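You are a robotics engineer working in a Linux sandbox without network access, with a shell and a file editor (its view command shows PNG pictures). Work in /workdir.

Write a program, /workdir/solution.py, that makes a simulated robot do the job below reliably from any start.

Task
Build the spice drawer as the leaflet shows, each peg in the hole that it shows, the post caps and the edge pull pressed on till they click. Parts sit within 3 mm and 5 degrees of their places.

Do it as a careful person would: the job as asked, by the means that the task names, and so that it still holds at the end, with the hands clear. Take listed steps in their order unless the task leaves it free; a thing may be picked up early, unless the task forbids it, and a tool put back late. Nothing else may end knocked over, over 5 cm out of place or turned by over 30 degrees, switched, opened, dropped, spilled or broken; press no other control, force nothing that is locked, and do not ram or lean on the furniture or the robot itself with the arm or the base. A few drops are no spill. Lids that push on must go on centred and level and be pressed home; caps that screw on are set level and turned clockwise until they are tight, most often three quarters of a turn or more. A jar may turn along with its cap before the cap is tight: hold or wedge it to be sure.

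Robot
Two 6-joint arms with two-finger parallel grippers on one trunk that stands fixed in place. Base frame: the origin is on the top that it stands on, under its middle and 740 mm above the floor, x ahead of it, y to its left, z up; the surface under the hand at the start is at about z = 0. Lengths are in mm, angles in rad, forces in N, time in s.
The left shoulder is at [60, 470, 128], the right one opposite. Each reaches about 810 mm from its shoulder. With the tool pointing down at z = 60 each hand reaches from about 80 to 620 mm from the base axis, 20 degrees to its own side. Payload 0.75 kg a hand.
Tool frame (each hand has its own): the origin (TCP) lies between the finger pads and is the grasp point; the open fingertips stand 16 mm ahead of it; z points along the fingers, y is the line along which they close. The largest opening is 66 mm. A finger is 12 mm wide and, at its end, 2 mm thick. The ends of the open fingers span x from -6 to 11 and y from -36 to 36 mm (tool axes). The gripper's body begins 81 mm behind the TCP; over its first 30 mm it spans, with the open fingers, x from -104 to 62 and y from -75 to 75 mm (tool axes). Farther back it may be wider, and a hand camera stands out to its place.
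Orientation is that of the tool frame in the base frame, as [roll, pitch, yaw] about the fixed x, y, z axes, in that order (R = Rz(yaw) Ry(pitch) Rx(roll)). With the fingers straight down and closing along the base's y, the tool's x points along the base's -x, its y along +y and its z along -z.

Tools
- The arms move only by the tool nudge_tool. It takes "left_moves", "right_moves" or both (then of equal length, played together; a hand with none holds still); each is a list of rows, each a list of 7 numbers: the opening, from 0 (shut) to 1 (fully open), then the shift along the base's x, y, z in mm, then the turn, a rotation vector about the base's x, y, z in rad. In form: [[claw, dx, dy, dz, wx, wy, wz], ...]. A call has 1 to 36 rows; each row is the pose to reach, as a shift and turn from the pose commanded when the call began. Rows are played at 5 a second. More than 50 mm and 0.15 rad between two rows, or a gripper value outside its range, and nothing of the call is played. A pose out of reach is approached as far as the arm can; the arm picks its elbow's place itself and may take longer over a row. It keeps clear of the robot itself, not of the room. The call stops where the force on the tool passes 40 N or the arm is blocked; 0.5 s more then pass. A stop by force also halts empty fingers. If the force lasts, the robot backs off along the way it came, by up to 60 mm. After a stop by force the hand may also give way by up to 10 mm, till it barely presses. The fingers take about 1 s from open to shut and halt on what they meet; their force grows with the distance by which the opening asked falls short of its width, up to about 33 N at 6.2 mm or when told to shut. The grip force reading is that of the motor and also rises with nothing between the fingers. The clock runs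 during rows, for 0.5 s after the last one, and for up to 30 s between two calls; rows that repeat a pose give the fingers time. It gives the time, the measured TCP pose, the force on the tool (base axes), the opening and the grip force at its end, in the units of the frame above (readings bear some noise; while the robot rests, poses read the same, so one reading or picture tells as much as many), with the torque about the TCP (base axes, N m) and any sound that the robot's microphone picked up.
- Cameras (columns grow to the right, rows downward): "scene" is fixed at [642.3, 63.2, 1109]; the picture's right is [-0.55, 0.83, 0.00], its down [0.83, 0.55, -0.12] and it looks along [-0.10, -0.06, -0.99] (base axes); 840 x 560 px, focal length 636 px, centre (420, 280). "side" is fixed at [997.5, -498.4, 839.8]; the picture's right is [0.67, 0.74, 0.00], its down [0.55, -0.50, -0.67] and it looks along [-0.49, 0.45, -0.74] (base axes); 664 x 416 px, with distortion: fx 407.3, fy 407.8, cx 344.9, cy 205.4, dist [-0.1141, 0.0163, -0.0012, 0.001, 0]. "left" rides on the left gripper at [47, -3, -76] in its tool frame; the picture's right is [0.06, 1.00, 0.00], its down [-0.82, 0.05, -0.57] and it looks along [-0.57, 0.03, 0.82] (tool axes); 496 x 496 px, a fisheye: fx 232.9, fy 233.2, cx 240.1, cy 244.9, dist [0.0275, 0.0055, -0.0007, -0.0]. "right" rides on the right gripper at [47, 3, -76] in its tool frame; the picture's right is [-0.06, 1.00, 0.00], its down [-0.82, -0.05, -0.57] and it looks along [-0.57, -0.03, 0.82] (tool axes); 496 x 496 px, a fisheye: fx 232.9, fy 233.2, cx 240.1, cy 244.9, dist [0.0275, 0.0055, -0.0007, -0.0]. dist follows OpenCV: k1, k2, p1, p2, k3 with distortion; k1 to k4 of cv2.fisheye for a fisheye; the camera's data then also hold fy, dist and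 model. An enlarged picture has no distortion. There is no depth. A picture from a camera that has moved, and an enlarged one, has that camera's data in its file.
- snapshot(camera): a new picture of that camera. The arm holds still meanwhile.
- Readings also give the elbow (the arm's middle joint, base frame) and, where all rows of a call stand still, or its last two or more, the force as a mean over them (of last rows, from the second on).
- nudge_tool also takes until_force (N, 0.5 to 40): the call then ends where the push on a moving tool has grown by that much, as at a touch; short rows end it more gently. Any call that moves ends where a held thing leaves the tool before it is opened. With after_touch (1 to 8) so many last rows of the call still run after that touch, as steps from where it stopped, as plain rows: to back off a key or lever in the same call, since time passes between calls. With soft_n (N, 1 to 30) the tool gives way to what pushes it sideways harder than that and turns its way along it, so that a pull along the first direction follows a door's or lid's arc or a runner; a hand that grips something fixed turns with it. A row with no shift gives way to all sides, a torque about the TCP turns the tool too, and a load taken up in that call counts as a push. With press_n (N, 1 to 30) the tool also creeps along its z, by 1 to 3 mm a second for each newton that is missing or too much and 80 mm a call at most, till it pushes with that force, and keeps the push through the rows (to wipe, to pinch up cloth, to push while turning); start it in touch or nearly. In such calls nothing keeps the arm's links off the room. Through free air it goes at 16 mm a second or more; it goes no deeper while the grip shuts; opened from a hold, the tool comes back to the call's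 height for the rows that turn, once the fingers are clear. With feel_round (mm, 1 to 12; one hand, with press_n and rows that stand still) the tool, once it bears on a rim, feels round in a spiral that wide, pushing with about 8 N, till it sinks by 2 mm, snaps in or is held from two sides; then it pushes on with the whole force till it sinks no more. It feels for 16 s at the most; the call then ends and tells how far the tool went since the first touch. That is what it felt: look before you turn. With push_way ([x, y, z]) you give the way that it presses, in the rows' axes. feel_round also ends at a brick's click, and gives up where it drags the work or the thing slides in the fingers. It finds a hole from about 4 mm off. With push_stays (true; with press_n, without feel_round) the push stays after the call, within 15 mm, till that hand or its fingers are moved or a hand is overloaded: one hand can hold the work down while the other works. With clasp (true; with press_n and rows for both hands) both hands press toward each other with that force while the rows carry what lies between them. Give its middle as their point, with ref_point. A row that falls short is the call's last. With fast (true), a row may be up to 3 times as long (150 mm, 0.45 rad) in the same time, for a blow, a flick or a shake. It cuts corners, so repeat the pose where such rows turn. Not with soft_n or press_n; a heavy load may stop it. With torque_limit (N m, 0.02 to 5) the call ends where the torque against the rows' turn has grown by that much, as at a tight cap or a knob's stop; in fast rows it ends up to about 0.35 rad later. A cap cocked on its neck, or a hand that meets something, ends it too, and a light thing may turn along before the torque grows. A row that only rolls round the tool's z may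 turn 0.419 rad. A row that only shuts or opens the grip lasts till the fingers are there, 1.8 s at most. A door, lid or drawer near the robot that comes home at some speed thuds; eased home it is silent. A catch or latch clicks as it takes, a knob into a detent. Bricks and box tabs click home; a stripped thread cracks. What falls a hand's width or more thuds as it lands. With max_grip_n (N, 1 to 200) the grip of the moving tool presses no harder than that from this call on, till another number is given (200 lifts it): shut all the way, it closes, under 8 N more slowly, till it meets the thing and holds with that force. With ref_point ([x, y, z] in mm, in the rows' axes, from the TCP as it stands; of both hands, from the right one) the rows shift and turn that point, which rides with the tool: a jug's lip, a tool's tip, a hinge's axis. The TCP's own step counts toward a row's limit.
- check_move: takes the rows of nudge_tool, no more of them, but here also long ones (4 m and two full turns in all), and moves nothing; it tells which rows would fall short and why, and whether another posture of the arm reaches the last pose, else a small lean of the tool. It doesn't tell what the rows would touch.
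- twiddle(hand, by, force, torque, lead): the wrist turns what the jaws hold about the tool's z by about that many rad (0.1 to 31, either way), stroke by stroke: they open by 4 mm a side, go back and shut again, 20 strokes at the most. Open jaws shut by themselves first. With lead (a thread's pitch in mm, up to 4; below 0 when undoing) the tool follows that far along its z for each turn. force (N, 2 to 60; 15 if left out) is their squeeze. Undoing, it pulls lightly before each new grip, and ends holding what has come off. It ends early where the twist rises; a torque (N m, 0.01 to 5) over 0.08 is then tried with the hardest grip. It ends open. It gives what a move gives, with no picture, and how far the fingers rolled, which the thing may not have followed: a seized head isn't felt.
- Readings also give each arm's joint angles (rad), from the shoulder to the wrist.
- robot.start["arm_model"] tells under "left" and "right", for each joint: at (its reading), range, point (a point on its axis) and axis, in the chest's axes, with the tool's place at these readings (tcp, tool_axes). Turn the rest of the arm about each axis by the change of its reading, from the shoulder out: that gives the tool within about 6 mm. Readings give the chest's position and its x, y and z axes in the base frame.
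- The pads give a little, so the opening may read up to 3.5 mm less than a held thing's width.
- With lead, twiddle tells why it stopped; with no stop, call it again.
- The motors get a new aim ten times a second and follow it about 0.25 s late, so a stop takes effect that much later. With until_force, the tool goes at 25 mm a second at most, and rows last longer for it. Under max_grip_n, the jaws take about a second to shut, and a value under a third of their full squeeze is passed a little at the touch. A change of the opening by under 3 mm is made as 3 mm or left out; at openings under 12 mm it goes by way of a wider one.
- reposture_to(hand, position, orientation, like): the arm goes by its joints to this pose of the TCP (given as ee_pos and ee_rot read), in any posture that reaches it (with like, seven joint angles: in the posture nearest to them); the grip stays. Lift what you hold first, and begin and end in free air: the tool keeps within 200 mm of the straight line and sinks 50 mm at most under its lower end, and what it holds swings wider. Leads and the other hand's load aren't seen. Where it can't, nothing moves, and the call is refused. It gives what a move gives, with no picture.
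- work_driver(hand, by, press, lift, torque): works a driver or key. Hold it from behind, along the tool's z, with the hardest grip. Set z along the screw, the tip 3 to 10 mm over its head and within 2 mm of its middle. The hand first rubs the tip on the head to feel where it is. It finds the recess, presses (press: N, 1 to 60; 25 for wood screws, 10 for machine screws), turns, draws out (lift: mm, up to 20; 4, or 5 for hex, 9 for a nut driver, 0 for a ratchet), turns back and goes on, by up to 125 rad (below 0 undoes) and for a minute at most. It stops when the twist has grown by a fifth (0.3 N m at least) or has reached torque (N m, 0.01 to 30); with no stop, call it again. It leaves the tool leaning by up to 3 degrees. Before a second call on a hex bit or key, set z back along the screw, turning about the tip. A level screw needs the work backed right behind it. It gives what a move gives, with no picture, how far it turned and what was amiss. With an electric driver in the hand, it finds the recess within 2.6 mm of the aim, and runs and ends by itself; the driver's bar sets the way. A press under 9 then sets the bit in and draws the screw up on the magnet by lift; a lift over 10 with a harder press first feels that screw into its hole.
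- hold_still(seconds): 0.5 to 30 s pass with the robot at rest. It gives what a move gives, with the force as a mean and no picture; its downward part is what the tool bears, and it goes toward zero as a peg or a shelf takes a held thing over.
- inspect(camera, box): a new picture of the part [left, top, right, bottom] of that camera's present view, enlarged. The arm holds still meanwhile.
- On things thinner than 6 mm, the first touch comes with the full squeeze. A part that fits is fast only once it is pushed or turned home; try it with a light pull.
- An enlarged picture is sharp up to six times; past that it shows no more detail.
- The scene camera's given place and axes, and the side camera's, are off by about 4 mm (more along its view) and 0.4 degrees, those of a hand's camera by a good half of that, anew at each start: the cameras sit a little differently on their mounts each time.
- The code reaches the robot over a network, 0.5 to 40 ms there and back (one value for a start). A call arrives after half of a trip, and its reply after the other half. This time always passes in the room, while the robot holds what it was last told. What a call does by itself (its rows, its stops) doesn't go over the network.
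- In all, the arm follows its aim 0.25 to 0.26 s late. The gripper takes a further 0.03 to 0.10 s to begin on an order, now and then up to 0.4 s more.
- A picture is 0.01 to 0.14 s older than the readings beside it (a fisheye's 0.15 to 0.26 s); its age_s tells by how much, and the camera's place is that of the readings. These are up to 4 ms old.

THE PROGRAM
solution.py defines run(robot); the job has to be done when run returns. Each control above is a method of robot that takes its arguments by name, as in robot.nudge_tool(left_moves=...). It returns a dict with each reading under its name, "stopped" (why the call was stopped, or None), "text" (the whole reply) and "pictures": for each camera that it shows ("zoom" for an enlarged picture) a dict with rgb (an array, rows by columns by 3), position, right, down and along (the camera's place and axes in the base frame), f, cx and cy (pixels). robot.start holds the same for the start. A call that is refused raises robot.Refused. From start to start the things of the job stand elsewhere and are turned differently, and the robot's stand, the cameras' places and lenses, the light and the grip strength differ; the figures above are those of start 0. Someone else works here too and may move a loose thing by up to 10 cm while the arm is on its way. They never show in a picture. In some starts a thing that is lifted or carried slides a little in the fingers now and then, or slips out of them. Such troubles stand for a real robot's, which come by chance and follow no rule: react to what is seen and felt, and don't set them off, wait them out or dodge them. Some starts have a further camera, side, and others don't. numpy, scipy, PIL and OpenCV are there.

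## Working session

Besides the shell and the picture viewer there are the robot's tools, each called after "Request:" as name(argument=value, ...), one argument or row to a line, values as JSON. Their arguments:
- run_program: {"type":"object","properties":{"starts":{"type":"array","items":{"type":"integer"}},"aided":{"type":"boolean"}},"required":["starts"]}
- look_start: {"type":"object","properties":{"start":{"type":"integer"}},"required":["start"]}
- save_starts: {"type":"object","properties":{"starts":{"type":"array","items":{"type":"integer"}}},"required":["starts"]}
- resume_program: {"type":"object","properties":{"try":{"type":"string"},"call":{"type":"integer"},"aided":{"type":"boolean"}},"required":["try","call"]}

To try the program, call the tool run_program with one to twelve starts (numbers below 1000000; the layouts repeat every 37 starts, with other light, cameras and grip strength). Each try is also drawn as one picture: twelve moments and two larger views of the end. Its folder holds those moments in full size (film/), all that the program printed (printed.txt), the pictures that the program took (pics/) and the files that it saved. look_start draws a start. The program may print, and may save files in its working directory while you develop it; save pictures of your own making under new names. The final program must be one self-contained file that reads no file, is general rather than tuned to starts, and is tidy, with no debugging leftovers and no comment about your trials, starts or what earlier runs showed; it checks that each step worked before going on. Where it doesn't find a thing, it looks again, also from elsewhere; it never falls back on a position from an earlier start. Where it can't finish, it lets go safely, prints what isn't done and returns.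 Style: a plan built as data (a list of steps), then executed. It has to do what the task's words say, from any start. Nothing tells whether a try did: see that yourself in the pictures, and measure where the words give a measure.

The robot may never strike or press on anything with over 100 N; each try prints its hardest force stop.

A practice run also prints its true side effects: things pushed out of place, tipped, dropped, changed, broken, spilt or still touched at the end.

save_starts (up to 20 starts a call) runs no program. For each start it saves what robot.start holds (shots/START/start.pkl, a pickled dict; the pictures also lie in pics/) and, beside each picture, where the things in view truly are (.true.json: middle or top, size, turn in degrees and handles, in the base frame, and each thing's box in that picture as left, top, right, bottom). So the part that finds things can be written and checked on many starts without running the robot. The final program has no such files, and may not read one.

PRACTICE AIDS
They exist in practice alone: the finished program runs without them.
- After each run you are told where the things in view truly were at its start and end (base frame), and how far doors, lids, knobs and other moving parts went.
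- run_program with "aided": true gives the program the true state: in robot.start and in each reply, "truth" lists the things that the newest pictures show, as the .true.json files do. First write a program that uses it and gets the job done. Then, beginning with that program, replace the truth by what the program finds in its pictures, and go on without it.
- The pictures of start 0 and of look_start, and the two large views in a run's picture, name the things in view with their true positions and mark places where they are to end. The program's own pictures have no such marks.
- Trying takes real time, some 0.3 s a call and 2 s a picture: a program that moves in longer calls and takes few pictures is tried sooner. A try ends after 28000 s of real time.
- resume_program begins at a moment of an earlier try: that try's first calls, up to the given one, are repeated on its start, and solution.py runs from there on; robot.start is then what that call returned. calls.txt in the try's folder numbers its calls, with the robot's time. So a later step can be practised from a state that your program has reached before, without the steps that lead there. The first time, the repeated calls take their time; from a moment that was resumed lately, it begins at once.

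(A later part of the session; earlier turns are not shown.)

```bash
cd /workdir && cat src/survey.py src/carry.py
```

```text
# ---------------------------------------------------------------- taking stock

LEAFLET_LEAN = rot_y(-29.5 * DEG)
IN_RACK = [(BACK_KIND, at(-100, 0, 0, -90)), (RIBBED_KIND, at(-50, 0, 0, -90)), (PLAIN_KIND, at(0, 0, 0, 90)), (LONG_KIND, at(50, 0, 0, 90)),
           (SHORT_KIND, at(100, -75, 0, 90)), (SHORT_KIND, at(100, 75, 0, 90)), (FRONT_KIND, at(-150, 0, 0, 90))]
ON_TRAY = ([(CAP_KIND, at(40, y, 8.1)) for y in TRAY_ROW] + [(POST_KIND, at(-100, y)) for y in TRAY_ROW]
           + [(PULL_KIND, at(105, 0, 17.2))] + [(PEG_KIND, at(-30, y)) for y in TRAY_ROW])
PLACES = {RACK_KIND: IN_RACK, TRAY_KIND: ON_TRAY}
STOCK = [kind for kind, _ in IN_RACK + ON_TRAY]
LOOKOUTS = [((400, 400, 300), -2.0, 0.1), ((470, 330, 250), -1.2, 0.0), ((400, 440, 250), 0.3, -0.2)]
ON_A_TOP = (8, 8, 0.01, 0.01, 0.01, 3)


def clear_the_view(cell):
    """Lifts each arm from the shoulder and swings it to its own side."""
    for arm in cell.arms:
        q = arm.read_joints()
        reach = norm(arm.T[:2, 3] - arm.base[:2])
        arm.swing(q - [0, max(0.02, (350 - arm.T[2, 3]) / reach), 0, 0, 0, 0], PARKED[arm.hand])
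        arm.renew_aim()


def lookouts(cell):
    """Names one camera after another, with the arms placed anew for each view of the table."""
    cell.park()
    yield "scene"
    for arm in cell.arms:
        for point, heading, pitch in LOOKOUTS:
            cell.travel(arm, tool_pose(np.multiply(point, (1, arm.side, 1)), arm.side * heading, pitch))
            yield from ("scene", arm.hand)
        cell.park(arm)


def seek(cell, kind, finder, *more):
    """Looks from one place after another till the finder gives something."""
    for camera in lookouts(cell):
        found = finder(cell, camera, cell.link.picture(camera), kind, *more)
        if found is not None:
            cell.park()
            return found
    raise Trouble(f"the {kind.name} wasn't found")


def unexplained(cell, camera, view, colour):
    """How much each pixel looks like the colour, leaving out the robot, the known parts and the leaflet."""
    sight, bodies = cell.sight([view])
    known = np.zeros((view.height, view.width), np.uint8)
    for body in set(sight.bodies) - {bodies[t] for t in cell.fixtures}:
        paint(known, view, SAME, body.shape, sight.in_camera(body, view))
    return likeness(view.tint - cell.wood.get(camera, cell.wood["scene"]), colour) * (1 - cv2.dilate(known, np.ones((3, 3))))


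def best_fit(cell, camera, shape, poses, sigma, pivot=None, but=()):
    """Of rough poses of a shape, the one that fits a close-up best, as a body. The things in but hide nothing."""
    found = []
    for T in poses:
        view = cell.link.close_up(camera, cell.eye(camera), apply(T, shape.corners), 4.0)
        sight, bodies = cell.sight([view])
        body = Body(shape, T, sigma, pivot=inv(T) @ pose(apply(T, shape.middle)) if pivot is None else pivot)
        sight.bodies = [b for b in sight.bodies if b not in [bodies[t] for t in but]] + [body]
        sight.best_of(body, sight.search(body, offset_grid((9, 1), (9, 1), 0, 0, 0, (4, 1)), view, [body], slack=3) + [body.T])
        shown('fit ' + camera, sight, {None: body}, [None], cell)  #dev
        found.append(body)
    return max(found, key=lambda body: body.score * ramp(body.count, 0, 25), default=Body(shape, SAME))


def find_board(cell, camera, view, kind):
    """Finds the drawer bottom, and sets the scene camera's pose right by it."""
    board = Body(BOTTOM, spot_board(view, cell.eye(camera)), (20, 20, 0.01, 0.01, 0.01, 5))
    Sight({view: Body(None, cell.eye(camera))}, [board]).refine((5, 3))
    scene = Body(None, cell.scene, (4, 4, 8, 0.4, 0.4, 0.4))
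    close = cell.link.close_up("scene", cell.scene, apply(board.T, BOTTOM.corners))
    if Sight({close: scene}, [board]).refine((12, 6, 3, 2)) < WELL_SEEN:
        return None
    cell.scene, cell.home, cell.wood["scene"] = scene.T, board.T, wood_tint(close, scene.T, board.T)
    return cell.add(kind, board.T)


def follow(cell, fixture):
    """Looks where a fixture stands now, with all that is on it, as it may have been pushed; gives how far it has gone."""
    before, corners = fixture.T, fixture.corners
    things = [t for t in cell.things if fixture in (t, t.holder)]
    group = Group([(t.kind.shape, inv(before) @ t.T) for t in things])
    body = best_fit(cell, "scene", group, [before], ON_A_TOP, SAME, things)
    if body.score < 0.8 * fixture.score or gap(body.T, before)[0] > 5:
        view, rough = cell.link.picture("scene"), Body(group, before)
        poses = Sight({view: Body(None, cell.scene)}, [rough]).search(rough, offset_grid((111, 3), (111, 3), 0, 0, 0, (30, 1.5)), view, [rough])
        body = best_fit(cell, "scene", group, poses + [body.T], ON_A_TOP, SAME, things)
    log('  follow', fixture.kind.name, '%.2f' % body.score, vec(inv(before) @ body.T), 'from home %s' % vec(inv(cell.home) @ body.T) if fixture is cell.board else '')  #dev
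    if body.score > SEEN:
        fixture.put(body.T)
        fixture.score = body.score
    elif fixture is cell.board:
        raise Trouble("the drawer bottom wasn't found again")
    return np.abs(corners - fixture.corners).max()


def find_leaflet(cell, camera, view, kind):
    rough = spot(view, cell.eye(camera), unexplained(cell, camera, view, kind.colour), LEAFLET, turned([LEAFLET_LEAN], range(-15, 16, 3)), 2)
    sheet = best_fit(cell, camera, LEAFLET, [T for _, T in rough], (15, 15, 3, 1, 2, 3), inv(LEAFLET_LEAN))
    return cell.add(kind, sheet.T) if sheet.score > GONE else None


def read_leaflet(cell, camera, view, kind):
    """Gives the holes that the leaflet shows for the pegs."""
    sheet = cell.loose(kind)[0].T
    drawing = apply(sheet, [(0, y, z) for y in (70, 185) for z in (0, 100)])
    return read_drawing(cell.link.close_up(camera, cell.eye(camera), drawing), cell.eye(camera), sheet)


def find_holder(cell, camera, view, kind, top, marks):
    """Finds the rack or the tray by the first few parts on it."""
    places = PLACES[kind]
    group = Group([(k.shape, T) for k, T in places[:marks]])
    like = unexplained(cell, camera, view, places[0][0].colour)
    rough = spot(view, cell.eye(camera), like, group, turned([at(0, 0, top)], range(-24, 25, 3)), 3)
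    body = best_fit(cell, camera, Group([(group, SAME), (kind.shape, SAME)]), [T for score, T in rough if score > 0.7 * rough[0][0]], ON_A_TOP)
    return cell.add(kind, body.T) if body.score > SEEN else None


def turn_about_if_wrong(cell, part, views):
    """Turns a ribbed panel end for end in the mind if the pictures clearly show its ribs so; says whether they did."""
    ribs = Shape([b for b in part.kind.shape.boxes if b[1, 2] == RIB_HEIGHT])
    middle = apply(part.T, part.kind.shape.middle * (1, 0, 1))
    ways, evidence = [part.T, turned_about(part.T, middle, np.pi * max(part.T[:3, 1:3].T, key=lambda axis: abs(axis[2])))], []
    for T in ways:
        part.put(T, part.holder)
        sight, _ = cell.sight(views)
        sight.bodies.append(Body(ribs, T, (0.5, 0.5, 0.5, 0.1, 0.1, 0.1)))
        sight.refine((5, 3))
        evidence.append((sight.bodies[-1].score - 0.3) * sight.bodies[-1].count)
    log('  ribs', part.kind.name, np.array(evidence))  #dev
    wrong = evidence[1] > evidence[0] + 10
    part.put(ways[int(wrong)], part.holder)
    return wrong


def find_part(cell, camera, view, kind):
    """Looks all over the table for one more part of a kind, in each way that it can rest."""
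    eye, stances = cell.eye(camera), []
    for rest in kind.rests:
        stances += turned([rest], range(0, 360 // (len(kind.turns) if abs(rest[2, 2]) > 0.9 else 1), 4 if kind.long else 15))
    like = unexplained(cell, camera, view, kind.colour)
    rough = spot(view, eye, like if kind.long else without_long_patches(view, eye, like, 140), kind.shape, stances, 5, level=cell.level)
    body = best_fit(cell, camera, kind.shape, [T for score, T in rough if score > max(0.2, 0.7 * rough[0][0])], (8, 8, 1, 3, 3, 4))
    if body.score * ramp(body.count, 0, 25) < 0.5:
        return None
    ray, corners = apply(body.T, kind.shape.middle) - eye[:3, 3], apply(body.T, kind.shape.corners)
    part = cell.add(kind, shifted(body.T, -ray / ray[2] * min(p[2] - cell.level(p, 4) for p in corners)))
    if kind in RIBBED_KINDS:
        turn_about_if_wrong(cell, part, [cell.link.close_up(camera, eye, around(apply(part.T, kind.shape.middle), 45), 5.0)])
    return part


def check_parts(cell):
    """Looks for each part where it was last, and in the empty places of the tray and the rack; forgets those that aren't there."""
    for fixture in cell.fixtures:
        for kind, place in PLACES.get(fixture.kind, ()):
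            if cell.lacks(kind) and all(gap(fixture.T @ place, t.T)[0] > 15 for t in cell.things if t.kind is kind):
                cell.add(kind, fixture.T @ place, fixture)
    parts = [t for t in cell.things if t.kind in STOCK and not isinstance(t.holder, Arm)]
    while parts:
        near = [t for t in parts if t.holder is parts[0].holder and gap(t.T, parts[0].T)[0] < 350]
        bodies = cell.from_above({part: (1, 1, 0.2, 0.3, 0.3, 1) for part in near})
        for part in near:
            parts.remove(part)
            if bodies[part].score < (GONE if part.fitted else SEEN) and bodies[part].count > 5:
                cell.forget(part)
            elif not part.fitted:
                part.put(bodies[part].T, part.holder)


def look_round(cell):
    """Takes stock of the fixtures and the parts from above."""
    for fixture in cell.fixtures:
        follow(cell, fixture)
    check_parts(cell)
    for kind in STOCK:
        if cell.lacks(kind):
            find_part(cell, "scene", cell.link.picture("scene"), kind)


def sight_board(cell, arm):
    """Has a hand look at the drawer bottom and the tray, and learn from it where it truly is."""
    view = cell.link.picture(arm.hand)
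    sight, bodies = cell.sight([view], (), [t for t in cell.things if t.kind in (BOTTOM_KIND, TRAY_KIND, PEG_KIND)], (15, 15, 15, 4, 4, 4))
    camera, seen = bodies[arm.hand], [b for b in sight.bodies if b.used]
    grid = offset_grid(0, 0, (8, 8), (4, 0.7), (4, 0.7), (3, 1)) if arm.sightings else offset_grid(0, 0, (15, 15), (11, 1), (11, 1), (8, 2))
    share = sight.best_of(camera, sight.search(camera, grid, view, seen, slack=3, keep=3 if arm.sightings else 8) + [camera.T], (12, 8, 4, 2))
    shown('cal', sight, bodies, [], cell)  #dev
    if share > 0.5:
        before = arm.camera  #dev
        arm.learn(camera.T, camera.spread)
        cell.wood[arm.hand] = wood_tint(view, camera.T, cell.board.T)
        log('  cal %.2f' % share, vec(inv(before) @ camera.T), vec(inv(arm.camera) @ camera.T))  #dev


def sight_fingers(cell, arm):
    """Has a hand look at its own open fingers, to learn where its camera sits."""
    view = cell.link.picture(arm.hand)
    mount, fingers = Body(None, arm.mount, (2.3, 2.3, 2.3, 0.1, 0.1, 0.1)), Body(OPEN_FINGERS, SAME)
    sight = Sight({view: mount}, [fingers])
    if sight.best_of(mount, sight.search(mount, offset_grid((6, 0.7), (6, 0.7), (6, 1.5), 0, 0, 0), view, [fingers], slack=1), (4, 3, 2)) > 0.7:
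        log('mount', as_vector(inv(arm.mount) @ mount.T), fingers.score)  #dev
        arm.mount = mount.T


def calibrate(cell, arm):
    """Learns how an arm's readings err, from looks at the drawer bottom from a few sides."""
    side, arm.error, arm.sightings = arm.side, np.zeros(15), []
    for offset, heading, pitch in [((10, 110, 190), -0.6, 0.45), ((-30, 60, 140), -1.4, 0.6), ((40, 110, 120), -0.3, 0.8), ((20, 60, 110), -0.9, 0.75)]:
        T = tool_pose(cell.board.T[:3, 3] + np.multiply(offset, (1, side, 1)), side * heading, pitch)
        while arm.posture(T)[2] < 0.95:
            T = shifted(T, (-5, 5 * side, 0))
        cell.travel(arm, T)
        if not arm.sightings:
            sight_fingers(cell, arm)
        sight_board(cell, arm)
    cell.park(arm)
    if follow(cell, cell.board) > 3 or len(arm.sightings) < 2:
        raise Trouble(f"the {arm.hand} hand didn't get a steady view of the drawer bottom")


# ---------------------------------------------------------------- picking up, passing and carrying

NEARBY, ASIDE = offset_grid((6, 1), (6, 1), (4, 2), 0, 0, (2, 2)), offset_grid(0, (6, 1), (4, 2), 0, 0, (2, 1))
SLID, HELD_OUT = offset_grid((24, 2), 0, (24, 2), 0, (40, 2), 0), offset_grid((8, 1), (8, 1), (8, 1), 0, 0, 0)


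def arrive(arm, T, start, tolerance):
    """Comes slowly from start to a tool pose, and once more with its miss made up if that is too large."""
    aim = T
    for _ in range(3):
        arm.go(shifted(start, aim[:3, 3] - T[:3, 3]), speed=12)
        arm.go(aim, speed=5)
        miss = arm.T[:3, 3] - T[:3, 3]
        if (np.abs(miss @ T[:3, :3]) < tolerance).all():
            return
        aim = shifted(aim, -0.5 * miss)


def lay_on_pads(arm):
    """Takes the faces of what a hand holds to lie flat on the pads, wherever it has slid between them."""
    arm.load.local = small_pose(as_vector(arm.load.local @ arm.grasp) * (1, 0, 1, 0, 1, 0)) @ inv(arm.grasp)


def close_on(arm, part, grip):
    arm.grip(0, rows=2)
    log('  closed', arm.hand[0], arm.width, 'off', vec(inv(arm.T) @ part.T @ grip.G), 'F', arm.reading('grasp_force'))  #dev
    if not -4 < arm.width - grip.width < 2.5:
        part.kind.shun(grip.G)
        arm.grip(grip.width + PICK_SPREAD)
        arm.stand()
        arm.go(arm.T @ at(0, 0, -STAND_OFF), speed=8)
        raise Trouble(f"the fingers didn't close on the {part.kind.name}")
    arm.stand()
    part.put(part.T, arm)
    arm.load, arm.load_width, arm.grasp = part, grip.width, grip.G
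    lay_on_pads(arm)


def check_hold(arm):
    if not arm.holds:
        raise Trouble(f"the {arm.load.kind.name} slipped out of the fingers")


def reach_for(cell, part, grip):
    """Brings the open fingers round a part."""
    arm = grip.arm
    arm.grip(grip.width + PICK_SPREAD)
    near = part.T @ grip.G @ at(0, 0, -STAND_OFF)
    cell.travel_near(arm, [near @ at(0, 0, -40), shifted(near, 40 * UP), shifted(near @ at(0, 0, -15), 15 * UP), near])
    sigma = EDGE_ON if part.kind.long else LEANING if part.kind in (PEG_KIND, POST_KIND) else STANDING
    for offsets in (ASIDE if part.kind.long else NEARBY, None):
        bodies = cell.from_hands({arm: around((part.T @ grip.G)[:3, 3], 35)}, {part: sigma}, cell.fixtures, offsets)
        if bodies[part].score < SEEN:
            cell.forget(part)
            raise Trouble(f"the {part.kind.name} isn't where it was")
        cell.believe(bodies, [part])
        if offsets is not None:
            if part.kind in RIBBED_KINDS and turn_about_if_wrong(cell, part, cell.last_views):
                raise Trouble(f"the {part.kind.name} stands the other way round")
            arm.go(part.T @ grip.G @ at(0, 0, -STAND_OFF), speed=12)
    arrive(arm, part.T @ grip.G, part.T @ grip.G @ at(0, 0, -20), (2.0, 2.5, 2.0))


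def pick_up(cell, part, grip):
    try:
        reach_for(cell, part, grip)
    except Trouble:
        part.kind.shun(grip.G)
        raise
    close_on(grip.arm, part, grip)
    grip.arm.go(shifted(grip.arm.T, UP * LIFT), speed=6)
    check_hold(grip.arm)
    cell.back_off(grip.arm)


def look_at_load(cell, arm, used, points):
    """Has both hands measure how a part lies in the fingers of one, and where it is among the used things."""
    part = arm.load
    check_hold(arm)
    lay_on_pads(arm)
    bodies = cell.from_hands({arm: points, arm.other: np.vstack([points, part.corners])}, {part: HELD}, used, SLID)
    if bodies[part].score < SEEN:
        raise Trouble(f"the {part.kind.name} can't be made out in the fingers")
    cell.believe(bodies, [part])


def hold_out(cell, part, meeting):
    cell.travel(part.holder, meeting @ inv(part.local))
    check_hold(part.holder)


def pass_over(cell, part, meeting, grip):
    giver, taker = part.holder, grip.arm
    hold_out(cell, part, meeting)
    taker.grip(grip.width + PASS_SPREAD)
    near = part.T @ grip.G @ at(0, 0, -STAND_OFF)
    cell.travel_near(taker, [near @ at(0, 0, -35), near @ at(0, 0, -15), near])
    sigma = (1.5, 5, 1.5, 2, 0.7, 2) if part.kind.long else (5, 5, 5, 2, 2, 2)
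    for offsets in (HELD_OUT * (0.25, 1, 0.25, 1, 1, 1) if part.kind.long else HELD_OUT, None):
        body = cell.from_hands({taker: around((part.T @ grip.G)[:3, 3], 35)}, {part: sigma}, (), offsets)[part]
        check_hold(giver)
        if body.score < SEEN:
            raise Trouble(f"the {part.kind.name} can't be made out for the hand-over")
        taker.bias = squared_up(part.T @ inv(body.T) @ taker.bias)
        if offsets is not None:
            taker.go(part.T @ grip.G @ at(0, 0, -STAND_OFF + 8), speed=12)
    arrive(taker, part.T @ grip.G, part.T @ grip.G @ at(0, 0, -20), (1.5, 2.5, 1.5))
    close_on(taker, part, grip)
    giver.load = None
    giver.relax()
    giver.grip(giver.load_width + RELEASE_SPREAD, rows=2)
    giver.stand()
    giver.go(giver.T @ at(0, 0, -STAND_OFF - 15), speed=10)
    check_hold(taker)
    cell.park(giver)


def find_route(cell, step, parts):
    """The part in a hand, or else the best of these parts at rest, and the way for it to the hand that can do the step."""
    kind, obstacles, ends = step.kind, cell.obstacles(), {}
    for arm in cell.arms:
        ends[arm] = grips_at(arm, kind, cell.board.T @ step.release, step.rise, RELEASE_SPREAD, obstacles, kind.blindness())
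        ends[arm].cost += step.strain(arm, cell.board.T, ends[arm].G)
    for arm in cell.arms:
        if arm.load:
            grip = Grips(arm, inv(arm.load.local)[None], np.array([arm.load_width]), np.zeros(1))
            return arm.load, best_route(kind, [Route(step.costs(cell, arm).min(), [grip[0]], [])], [grip], ends, obstacles)
    best = None, Route(np.inf, [], [])
    for most in (1, 3):
        for part in parts:
            best = min(best, (part, route_from_rest(kind, part.T, ends, cell.obstacles(part), most)), key=lambda way: way[1].cost)
            if best[1].cost < 1:
                break
        if np.isfinite(best[1].cost):
            break
    return best


def fetch(cell, step, parts):
    """Gets one of the parts into the hand that can do the step; gives that arm."""
    part, route = find_route(cell, step, parts)
    if route.meetings and isinstance(part.holder, Arm):
        hold_out(cell, part, route.meetings[0])
        cell.watch(part.holder, part.T[None])
        look_at_load(cell, part.holder, (), part.corners)
        cell.park(part.holder.other)
        part, route = find_route(cell, step, parts)
    if np.isinf(route.cost):
        raise NoWay(f"there is no way to get a {step.kind.name} to its place")
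    log(' route %.1f' % route.cost, part.T[:3, 3], [(g.arm.hand[0], g.G[:3, 3], 'h%.0f p%.2f r%d' % (np.arctan2(g.G[1, 2], g.G[0, 2]) / DEG, np.arccos(-g.G[2, 2]), g.G[2, 0] > 0)) for g in route.grips])  #dev
    if not isinstance(part.holder, Arm):
        pick_up(cell, part, route.grips[0])
    for meeting, grip in zip(route.meetings, route.grips[1:]):
        pass_over(cell, part, meeting, grip)
    return part.holder


def table_spots(cell, part, arm, rests):
    """Poses in which a part could rest on the table on an arm's side, and how far each is from all other things."""
    grid = np.meshgrid(np.arange(220, 621, 40), arm.side * np.arange(100, 501, 40), np.arange(-150, 181, 30) * DEG)
    x, y, yaw = (a.ravel() for a in grid)
    poses = np.concatenate([pose(np.c_[x, y, 0 * x]) @ rot_z(yaw) @ rest for rest in rests])
    poses[:, 2, 3] = -(poses[:, 2, :3] @ part.kind.shape.corners.T).min(1)
    others = Blocks.joined([ROBOT_FRAME] + [t.kind.shape.blocks.at(t.T) for t in cell.things if t is not part])
    return poses, part.kind.shape.blocks.at(poses).clearance(others, 70.0)


def set_down(cell, arm):
    """Lays what a hand holds on a free spot of the table, as flat as it can."""
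    part = arm.load
    poses, room = table_spots(cell, part, arm, part.kind.rests + [pose(R=part.T[:3, :3])])
    cost = access_cost(arm, poses @ inv(part.local), arm.load_width, LIFT, RELEASE_SPREAD, cell.obstacles())
    put_down(cell, arm, poses[np.argmin(np.minimum(cost, 1e3) + 1e3 * (room < 15) - room / 30 + np.linspace(0, 5, len(poses)))])


def put_down(cell, arm, T):
    tool = T @ inv(arm.load.local)
    cell.travel_near(arm, [shifted(tool, UP * height) for height in (60, LIFT)])
    check_hold(arm)
    arm.bear([shifted(tool, UP * 8)], np.zeros(3), np.zeros(3), speed=8)
    arm.bear([tool], -2 * UP, np.zeros(3), speed=3)
    release(cell, arm, T)


def release(cell, arm, T, holder=None):
    """Opens the fingers, as wide as there is room for, on a part that rests at T, and draws them back."""
    arm.relax()
    part, arm.load = arm.load, None
    part.put(T, holder)
    widths = np.minimum(66, arm.load_width + np.array([26, 20, 14, RELEASE_SPREAD]))
    way = arm.T @ np.array([at(0, 0, -share * STAND_OFF) for share in (0, 0.4, 1)])
    room = np.array([hand_blocks(width, arm.load_width).at(way).clearance(cell.obstacles(part), 4.0).min() for width in widths])
    arm.grip(widths[np.argmax(room > room[-1] - 0.5)], rows=2)
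    arm.go(way[-1], speed=7)
```

```bash
cd /workdir && sed -n 1,260p src/work.py
```

```text
# ---------------------------------------------------------------- fitting the parts

SEATED, UNSEATED = (1.5, 1, 4, 2, 2, 2), offset_grid((6, 2), (6, 2), (14, 2), (6, 3), (6, 2), 0)


@dataclass
class Step:
    """One part to fit: its place on the drawer bottom, how it goes in, and the heights over its place at which it may catch.
    It is let go drop mm over its place; one that clicks on is brought in with its outer side lowered by the angle dip."""
    kind: Kind
    place: np.ndarray
    how: object
    ledges: tuple
    drop: float = 0.0
    dip: float = 0.0
    part: Thing = None

    def __str__(self):
        return f"the {self.kind.name} at ({self.place[0, 3]:.0f}, {self.place[1, 3]:.0f}) on the drawer bottom"

    @property
    def release(self):
        return shifted(self.place, UP * self.drop)

    @property
    def rise(self):
        return self.ledges[0] + 14 - self.drop

    @property
    def outward(self):
        return unit(np.sign(self.place[:3, 3]) * (1, 1, 0))

    def strain(self, arm, board, G):
        """What it costs an arm with these grips to dip the part."""
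        dipped = turned_about(self.place, self.place[:3, 3], np.cross(UP, self.outward) * self.dip)
        return awkwardness(arm.posture(board @ dipped @ G)) / 2 if self.dip else 0.0

    @property
    def done(self):
        return self.part is not None and self.part.fitted

    def do(self, cell):
        for fixture in cell.fixtures:
            if fixture is cell.board or any(part.holder is fixture for part in cell.loose(self.kind)):
                follow(cell, fixture)
        if not cell.loose(self.kind):
            seek(cell, self.kind, find_part)
        parts = cell.loose(self.kind)
        fit_part(cell, fetch(cell, self, [part for part in parts if cell.on_board(part)] or parts), self)

    def costs(self, cell, arm):
        """What it costs an arm to fit its load as it holds it, for each turn that leaves the part the same."""
        G = self.kind.turns @ inv(arm.load.local)
        cost = access_cost(arm, cell.board.T @ self.release @ G, arm.load_width, self.rise, RELEASE_SPREAD, cell.obstacles())
        return cost + self.strain(arm, cell.board.T, G)


class Fitting:
    """An arm with a part over the place where the part belongs, and the other hand looking on.
    Offsets are poses of the part in the frame of that place; lag is how far the arm trails them on its way down."""

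    def __init__(self, cell, arm, step):
        self.cell, self.arm, self.step, self.part, self.lag = cell, arm, step, arm.load, SAME
        self.snags, self.clicks = 0, cell.link.clicks
        places = step.place @ step.kind.turns
        reach = reach_cost(arm, cell.board.T @ places @ inv(self.part.local), 0)
        self.place = places[np.argmin(np.minimum(step.costs(cell, arm), 50 + np.minimum(reach, 50)))]
        self.outward = step.outward @ self.place[:3, :3]
        cell.travel_near(arm, [self.tool(at(0, 0, step.ledges[0] + extra)) for extra in (40, 30, 20, 14)])
        cell.watch(arm, self.goal @ np.array([at(0, 0, step.ledges[0] + 3), at(0, 0, step.drop)]))
        gripped = self.part.local
        self.look(np.zeros(3))
        distance, angle = gap(inv(gripped), inv(self.part.local))
        if (distance > 6 or angle > 6 * DEG) and np.isinf(step.costs(cell, arm).min()):
            raise Trouble(f"the {step.kind.name} has slid too far in the fingers")

    @property
    def goal(self):
        return self.cell.board.T @ self.place

    @property
    def offset(self):
        return inv(self.goal) @ self.part.T

    def tool(self, offset):
        return self.goal @ inv(self.lag) @ offset @ inv(self.part.local)

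    def where(self, point):
        """How far a point of the part is from where it belongs."""
        return apply(self.offset, point) - point

    def look(self, nose):
        points = np.vstack([around(apply(T, nose), 22) for T in (self.part.T, self.goal @ at(0, 0, self.step.ledges[0]))])
        look_at_load(self.cell, self.arm, self.cell.drawer, points)
        state(self, 'look', nose)  #dev

    @property
    def clicked(self):
        return self.cell.link.clicks > self.clicks

    def try_bearing(self, offsets, point, force=0.0, aside=(0, 0, 0), speed=2.0):
        """Goes through the offsets with a point of the part pressing down by a force, and aside; says whether it came through."""
        point = apply(self.part.local, point)
        return self.arm.bear([self.tool(o) for o in offsets], self.goal[:3, :3] @ aside - UP * force, point, speed) and self.arm.holds

    def bear(self, *how, **more):
        if not self.try_bearing(*how, **more):
            check_hold(self.arm)
            raise Snag(f"the {self.part.kind.name} met with too much force")

    def line_up(self, nose, start, offset, tolerance):
        """Comes from start to an offset, each time by the same way so that the joints' friction acts alike,
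        till the nose is over its spot within the tolerance."""
        for attempt in range(4):
            self.bear([start], nose, speed=5)
            self.bear([offset], nose, speed=3)
            self.lag = self.offset @ inv(offset) @ self.lag
            state(self, 'lined', nose)  #dev
            if attempt == 0:
                self.look(nose)
            miss = apply(self.offset, nose) - apply(offset, nose)
            if norm(miss * (1, 1, 0.3)) < tolerance * (1 + attempt / 4):
                return

    def peck(self, nose, ledge, offset, spots, aside, tolerance):
        """Lines the nose up over one spot after another and sets it down, till it is felt and then seen to sink past the ledge.
        offset gives the part's offset for a spot and a height of the nose."""
        for spot in spots:
            self.line_up(nose, offset(spot + aside, ledge + 10), offset(spot, ledge + 3), tolerance)
            self.bear([offset(spot, ledge - 6)], nose)
            state(self, 'felt', nose)  #dev
            if self.where(nose)[2] < ledge - 2.5:
                self.look(nose)
                if self.where(nose)[2] < ledge - 2.5:
                    return
        raise Snag(f"the {self.part.kind.name} didn't find its way in")

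    def check_seat(self, height, *points):
        for point in points:
            miss = self.where(point)
            if miss[2] > height or norm(miss[:2]) > 8 or self.offset[2, 2] < np.cos(10 * DEG):
                raise Snag(f"the {self.part.kind.name} didn't go home")

    def draw_out(self):
        """Sets the part straight where it is, so that it doesn't take its neighbours along, and lifts it clear."""
        self.arm.relax()
        self.look(np.zeros(3))
        self.lag = SAME
        heights = [max(self.where(nose)[2] for nose in self.part.kind.noses), self.step.ledges[0] + 14]
        self.bear([at(0, 0, height) for height in (heights[0], max(heights))], np.zeros(3), speed=3)


def state(job, tag, nose=(0, 0, 0)):  #dev
    log('  ', tag, job.where(nose), 'tilt', vec(job.offset)[3:], 'F', np.array(job.arm.reading('wrist_force')), 'call', CALLS[0])  #dev


def push_in(job):
    """Pegs and posts: pecks at the hole till the part goes in, and presses it home."""
    ledge = job.step.ledges[0]
    nose = np.array([0, 0, -ledge])
    sideways = unit(np.cross(UP, job.arm.T[:3, 3] - job.arm.shoulder)) @ job.goal[:3, :3]
    spots = [rot_z(2.4 * k + job.snags)[:2, 0] * max(0, (0.3 + 0.15 * job.snags) * (k - 1)) for k in range(7)]
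    job.peck(nose, ledge, lambda spot, height: at(*spot, height), spots, 4 * sideways[:2], 0.45)
    for force in (6.0, 10.0):
        job.bear([at(0, 0, 2)], nose, force)
        state(job, 'home', nose)  #dev
        job.look(nose)
        if job.where(nose)[2] < 1.2:
            break
    job.check_seat(5, nose)


def slide_in(job):
    """Panels: at each ledge, pecks in first the end that is nearer the fingers and then the other, and lowers the part home."""
    ledges, middle = job.step.ledges, apply(inv(job.part.local), (0, 0, 0))
    first, second = sorted(job.part.kind.noses, key=lambda nose: norm(nose - middle))
    along, length = unit(first - second), norm(first - second)
    across = np.cross(UP, along)
    spots = np.array([0, 0, 1, -1, 2, -2, 3, -3]) * (0.7 + 0.2 * job.snags)

    def ends(aside, height, other_aside, other_height, shift):
        turning = (across * (other_height - height) - UP * (other_aside - aside)) / length
        return shifted(turned_about(SAME, first, turning), across * aside + UP * height + along * shift)

    for ledge, shift in zip(ledges, (2.5, 1.0)):
        job.peck(first, ledge, lambda spot, height: ends(spot, height, spot, ledge + 7, -shift), spots, 4, 0.6)
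        job.bear([ends(0, ledge - 6, 0, ledge + 9, shift)], first)
        job.peck(second, ledge, lambda spot, height: ends(0, ledge - 7, spot, height, shift), spots, 4, 0.6)
        job.bear([at(0, 0, ledge - 11)], middle)
        job.look(first)
        job.check_seat(ledge - 5, first, second)
    height = ledges[-1] - 11
    while height > job.step.drop:
        height = max(height - 20, job.step.drop)
        job.bear([at(0, 0, height)], middle, speed=4)
        state(job, 'lower', first)  #dev
        job.check_seat(height + 12, middle)
    if not job.step.drop:
        job.bear([SAME], middle, 2.0)
    job.look(first)
    job.check_seat(job.step.drop + 8, first, second)


def hook_over(job, nose, slant=SAME):
    """Dips a rim over the outer side of its seat, draws it in against that side, and levels it till the inner rim drops too."""
    ledge, out = job.step.ledges[0], job.outward

    def dipped(aside, height, share=1.0):
        return shifted(turned_about(SAME, nose, np.cross(UP, out) * job.step.dip * share) @ slant, out * aside + UP * height)

    job.arm.go(job.tool(dipped(0, ledge + 14, 0.5)), speed=8)
    job.look(nose)
    job.arm.go(job.tool(dipped(5, ledge + 6)), speed=3)
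    state(job, 'near', nose)  #dev
    weight = 1.2 + job.snags
    job.bear([dipped(5, ledge)], nose, weight)
    state(job, 'down', nose)  #dev
    for pull in (2.0, 3.0):
        job.bear([dipped(-3, ledge)], nose, weight, -pull * out)
        state(job, 'drawn', nose)  #dev
        job.bear([dipped(-3, ledge, -0.2)], nose, weight + 0.3, -pull * out)
        state(job, 'level', nose)  #dev
        job.bear([dipped(0, ledge - 4, 0)], nose, weight + 0.8)
        state(job, 'back', nose)  #dev
        if job.where(nose)[2] > ledge - 3:
            job.look(nose)
        if job.where(nose)[2] < ledge - 3 or job.clicked:
            return
        weight += 0.8
    raise Snag(f"the {job.part.kind.name} didn't slip over its seat")


def press_home(job):
    """Presses harder and harder, keeping the part centred, till it clicks or the fingers can do no more."""
    aside, middle = np.zeros(2), np.zeros(3)
    for force in range(4, 37, 4):
        if job.clicked or job.arm.reading("wrist_force")[2] > 28 or not job.try_bearing([at(*aside, 1)], middle, force):
            break
        aside -= 0.7 * job.where(middle)[:2]
        state(job, 'force %d' % force)  #dev
    job.arm.relax()
    if job.arm.holds and not job.clicked:
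        job.look(middle)
        job.check_seat(5, middle)


def cap_on(job):
    hook_over(job, np.array([0, 0, -job.step.ledges[0]]))
    press_home(job)


def pull_on(job):
    """Sets the pull astride the front with one end low, slides that end against the end of the notch, and lowers the other."""
    along = np.array([0, 1, 0]) * np.sign((inv(job.goal) @ job.arm.T)[1, 2] + 1e-9) * -1
    end = 40 * along
    slant = shifted(turned_about(SAME, end, np.cross(UP, along) * 4 * DEG), -4 * along)
    hook_over(job, end - UP * job.step.ledges[0], slant)
    job.bear([slant], end, 2.0)
```

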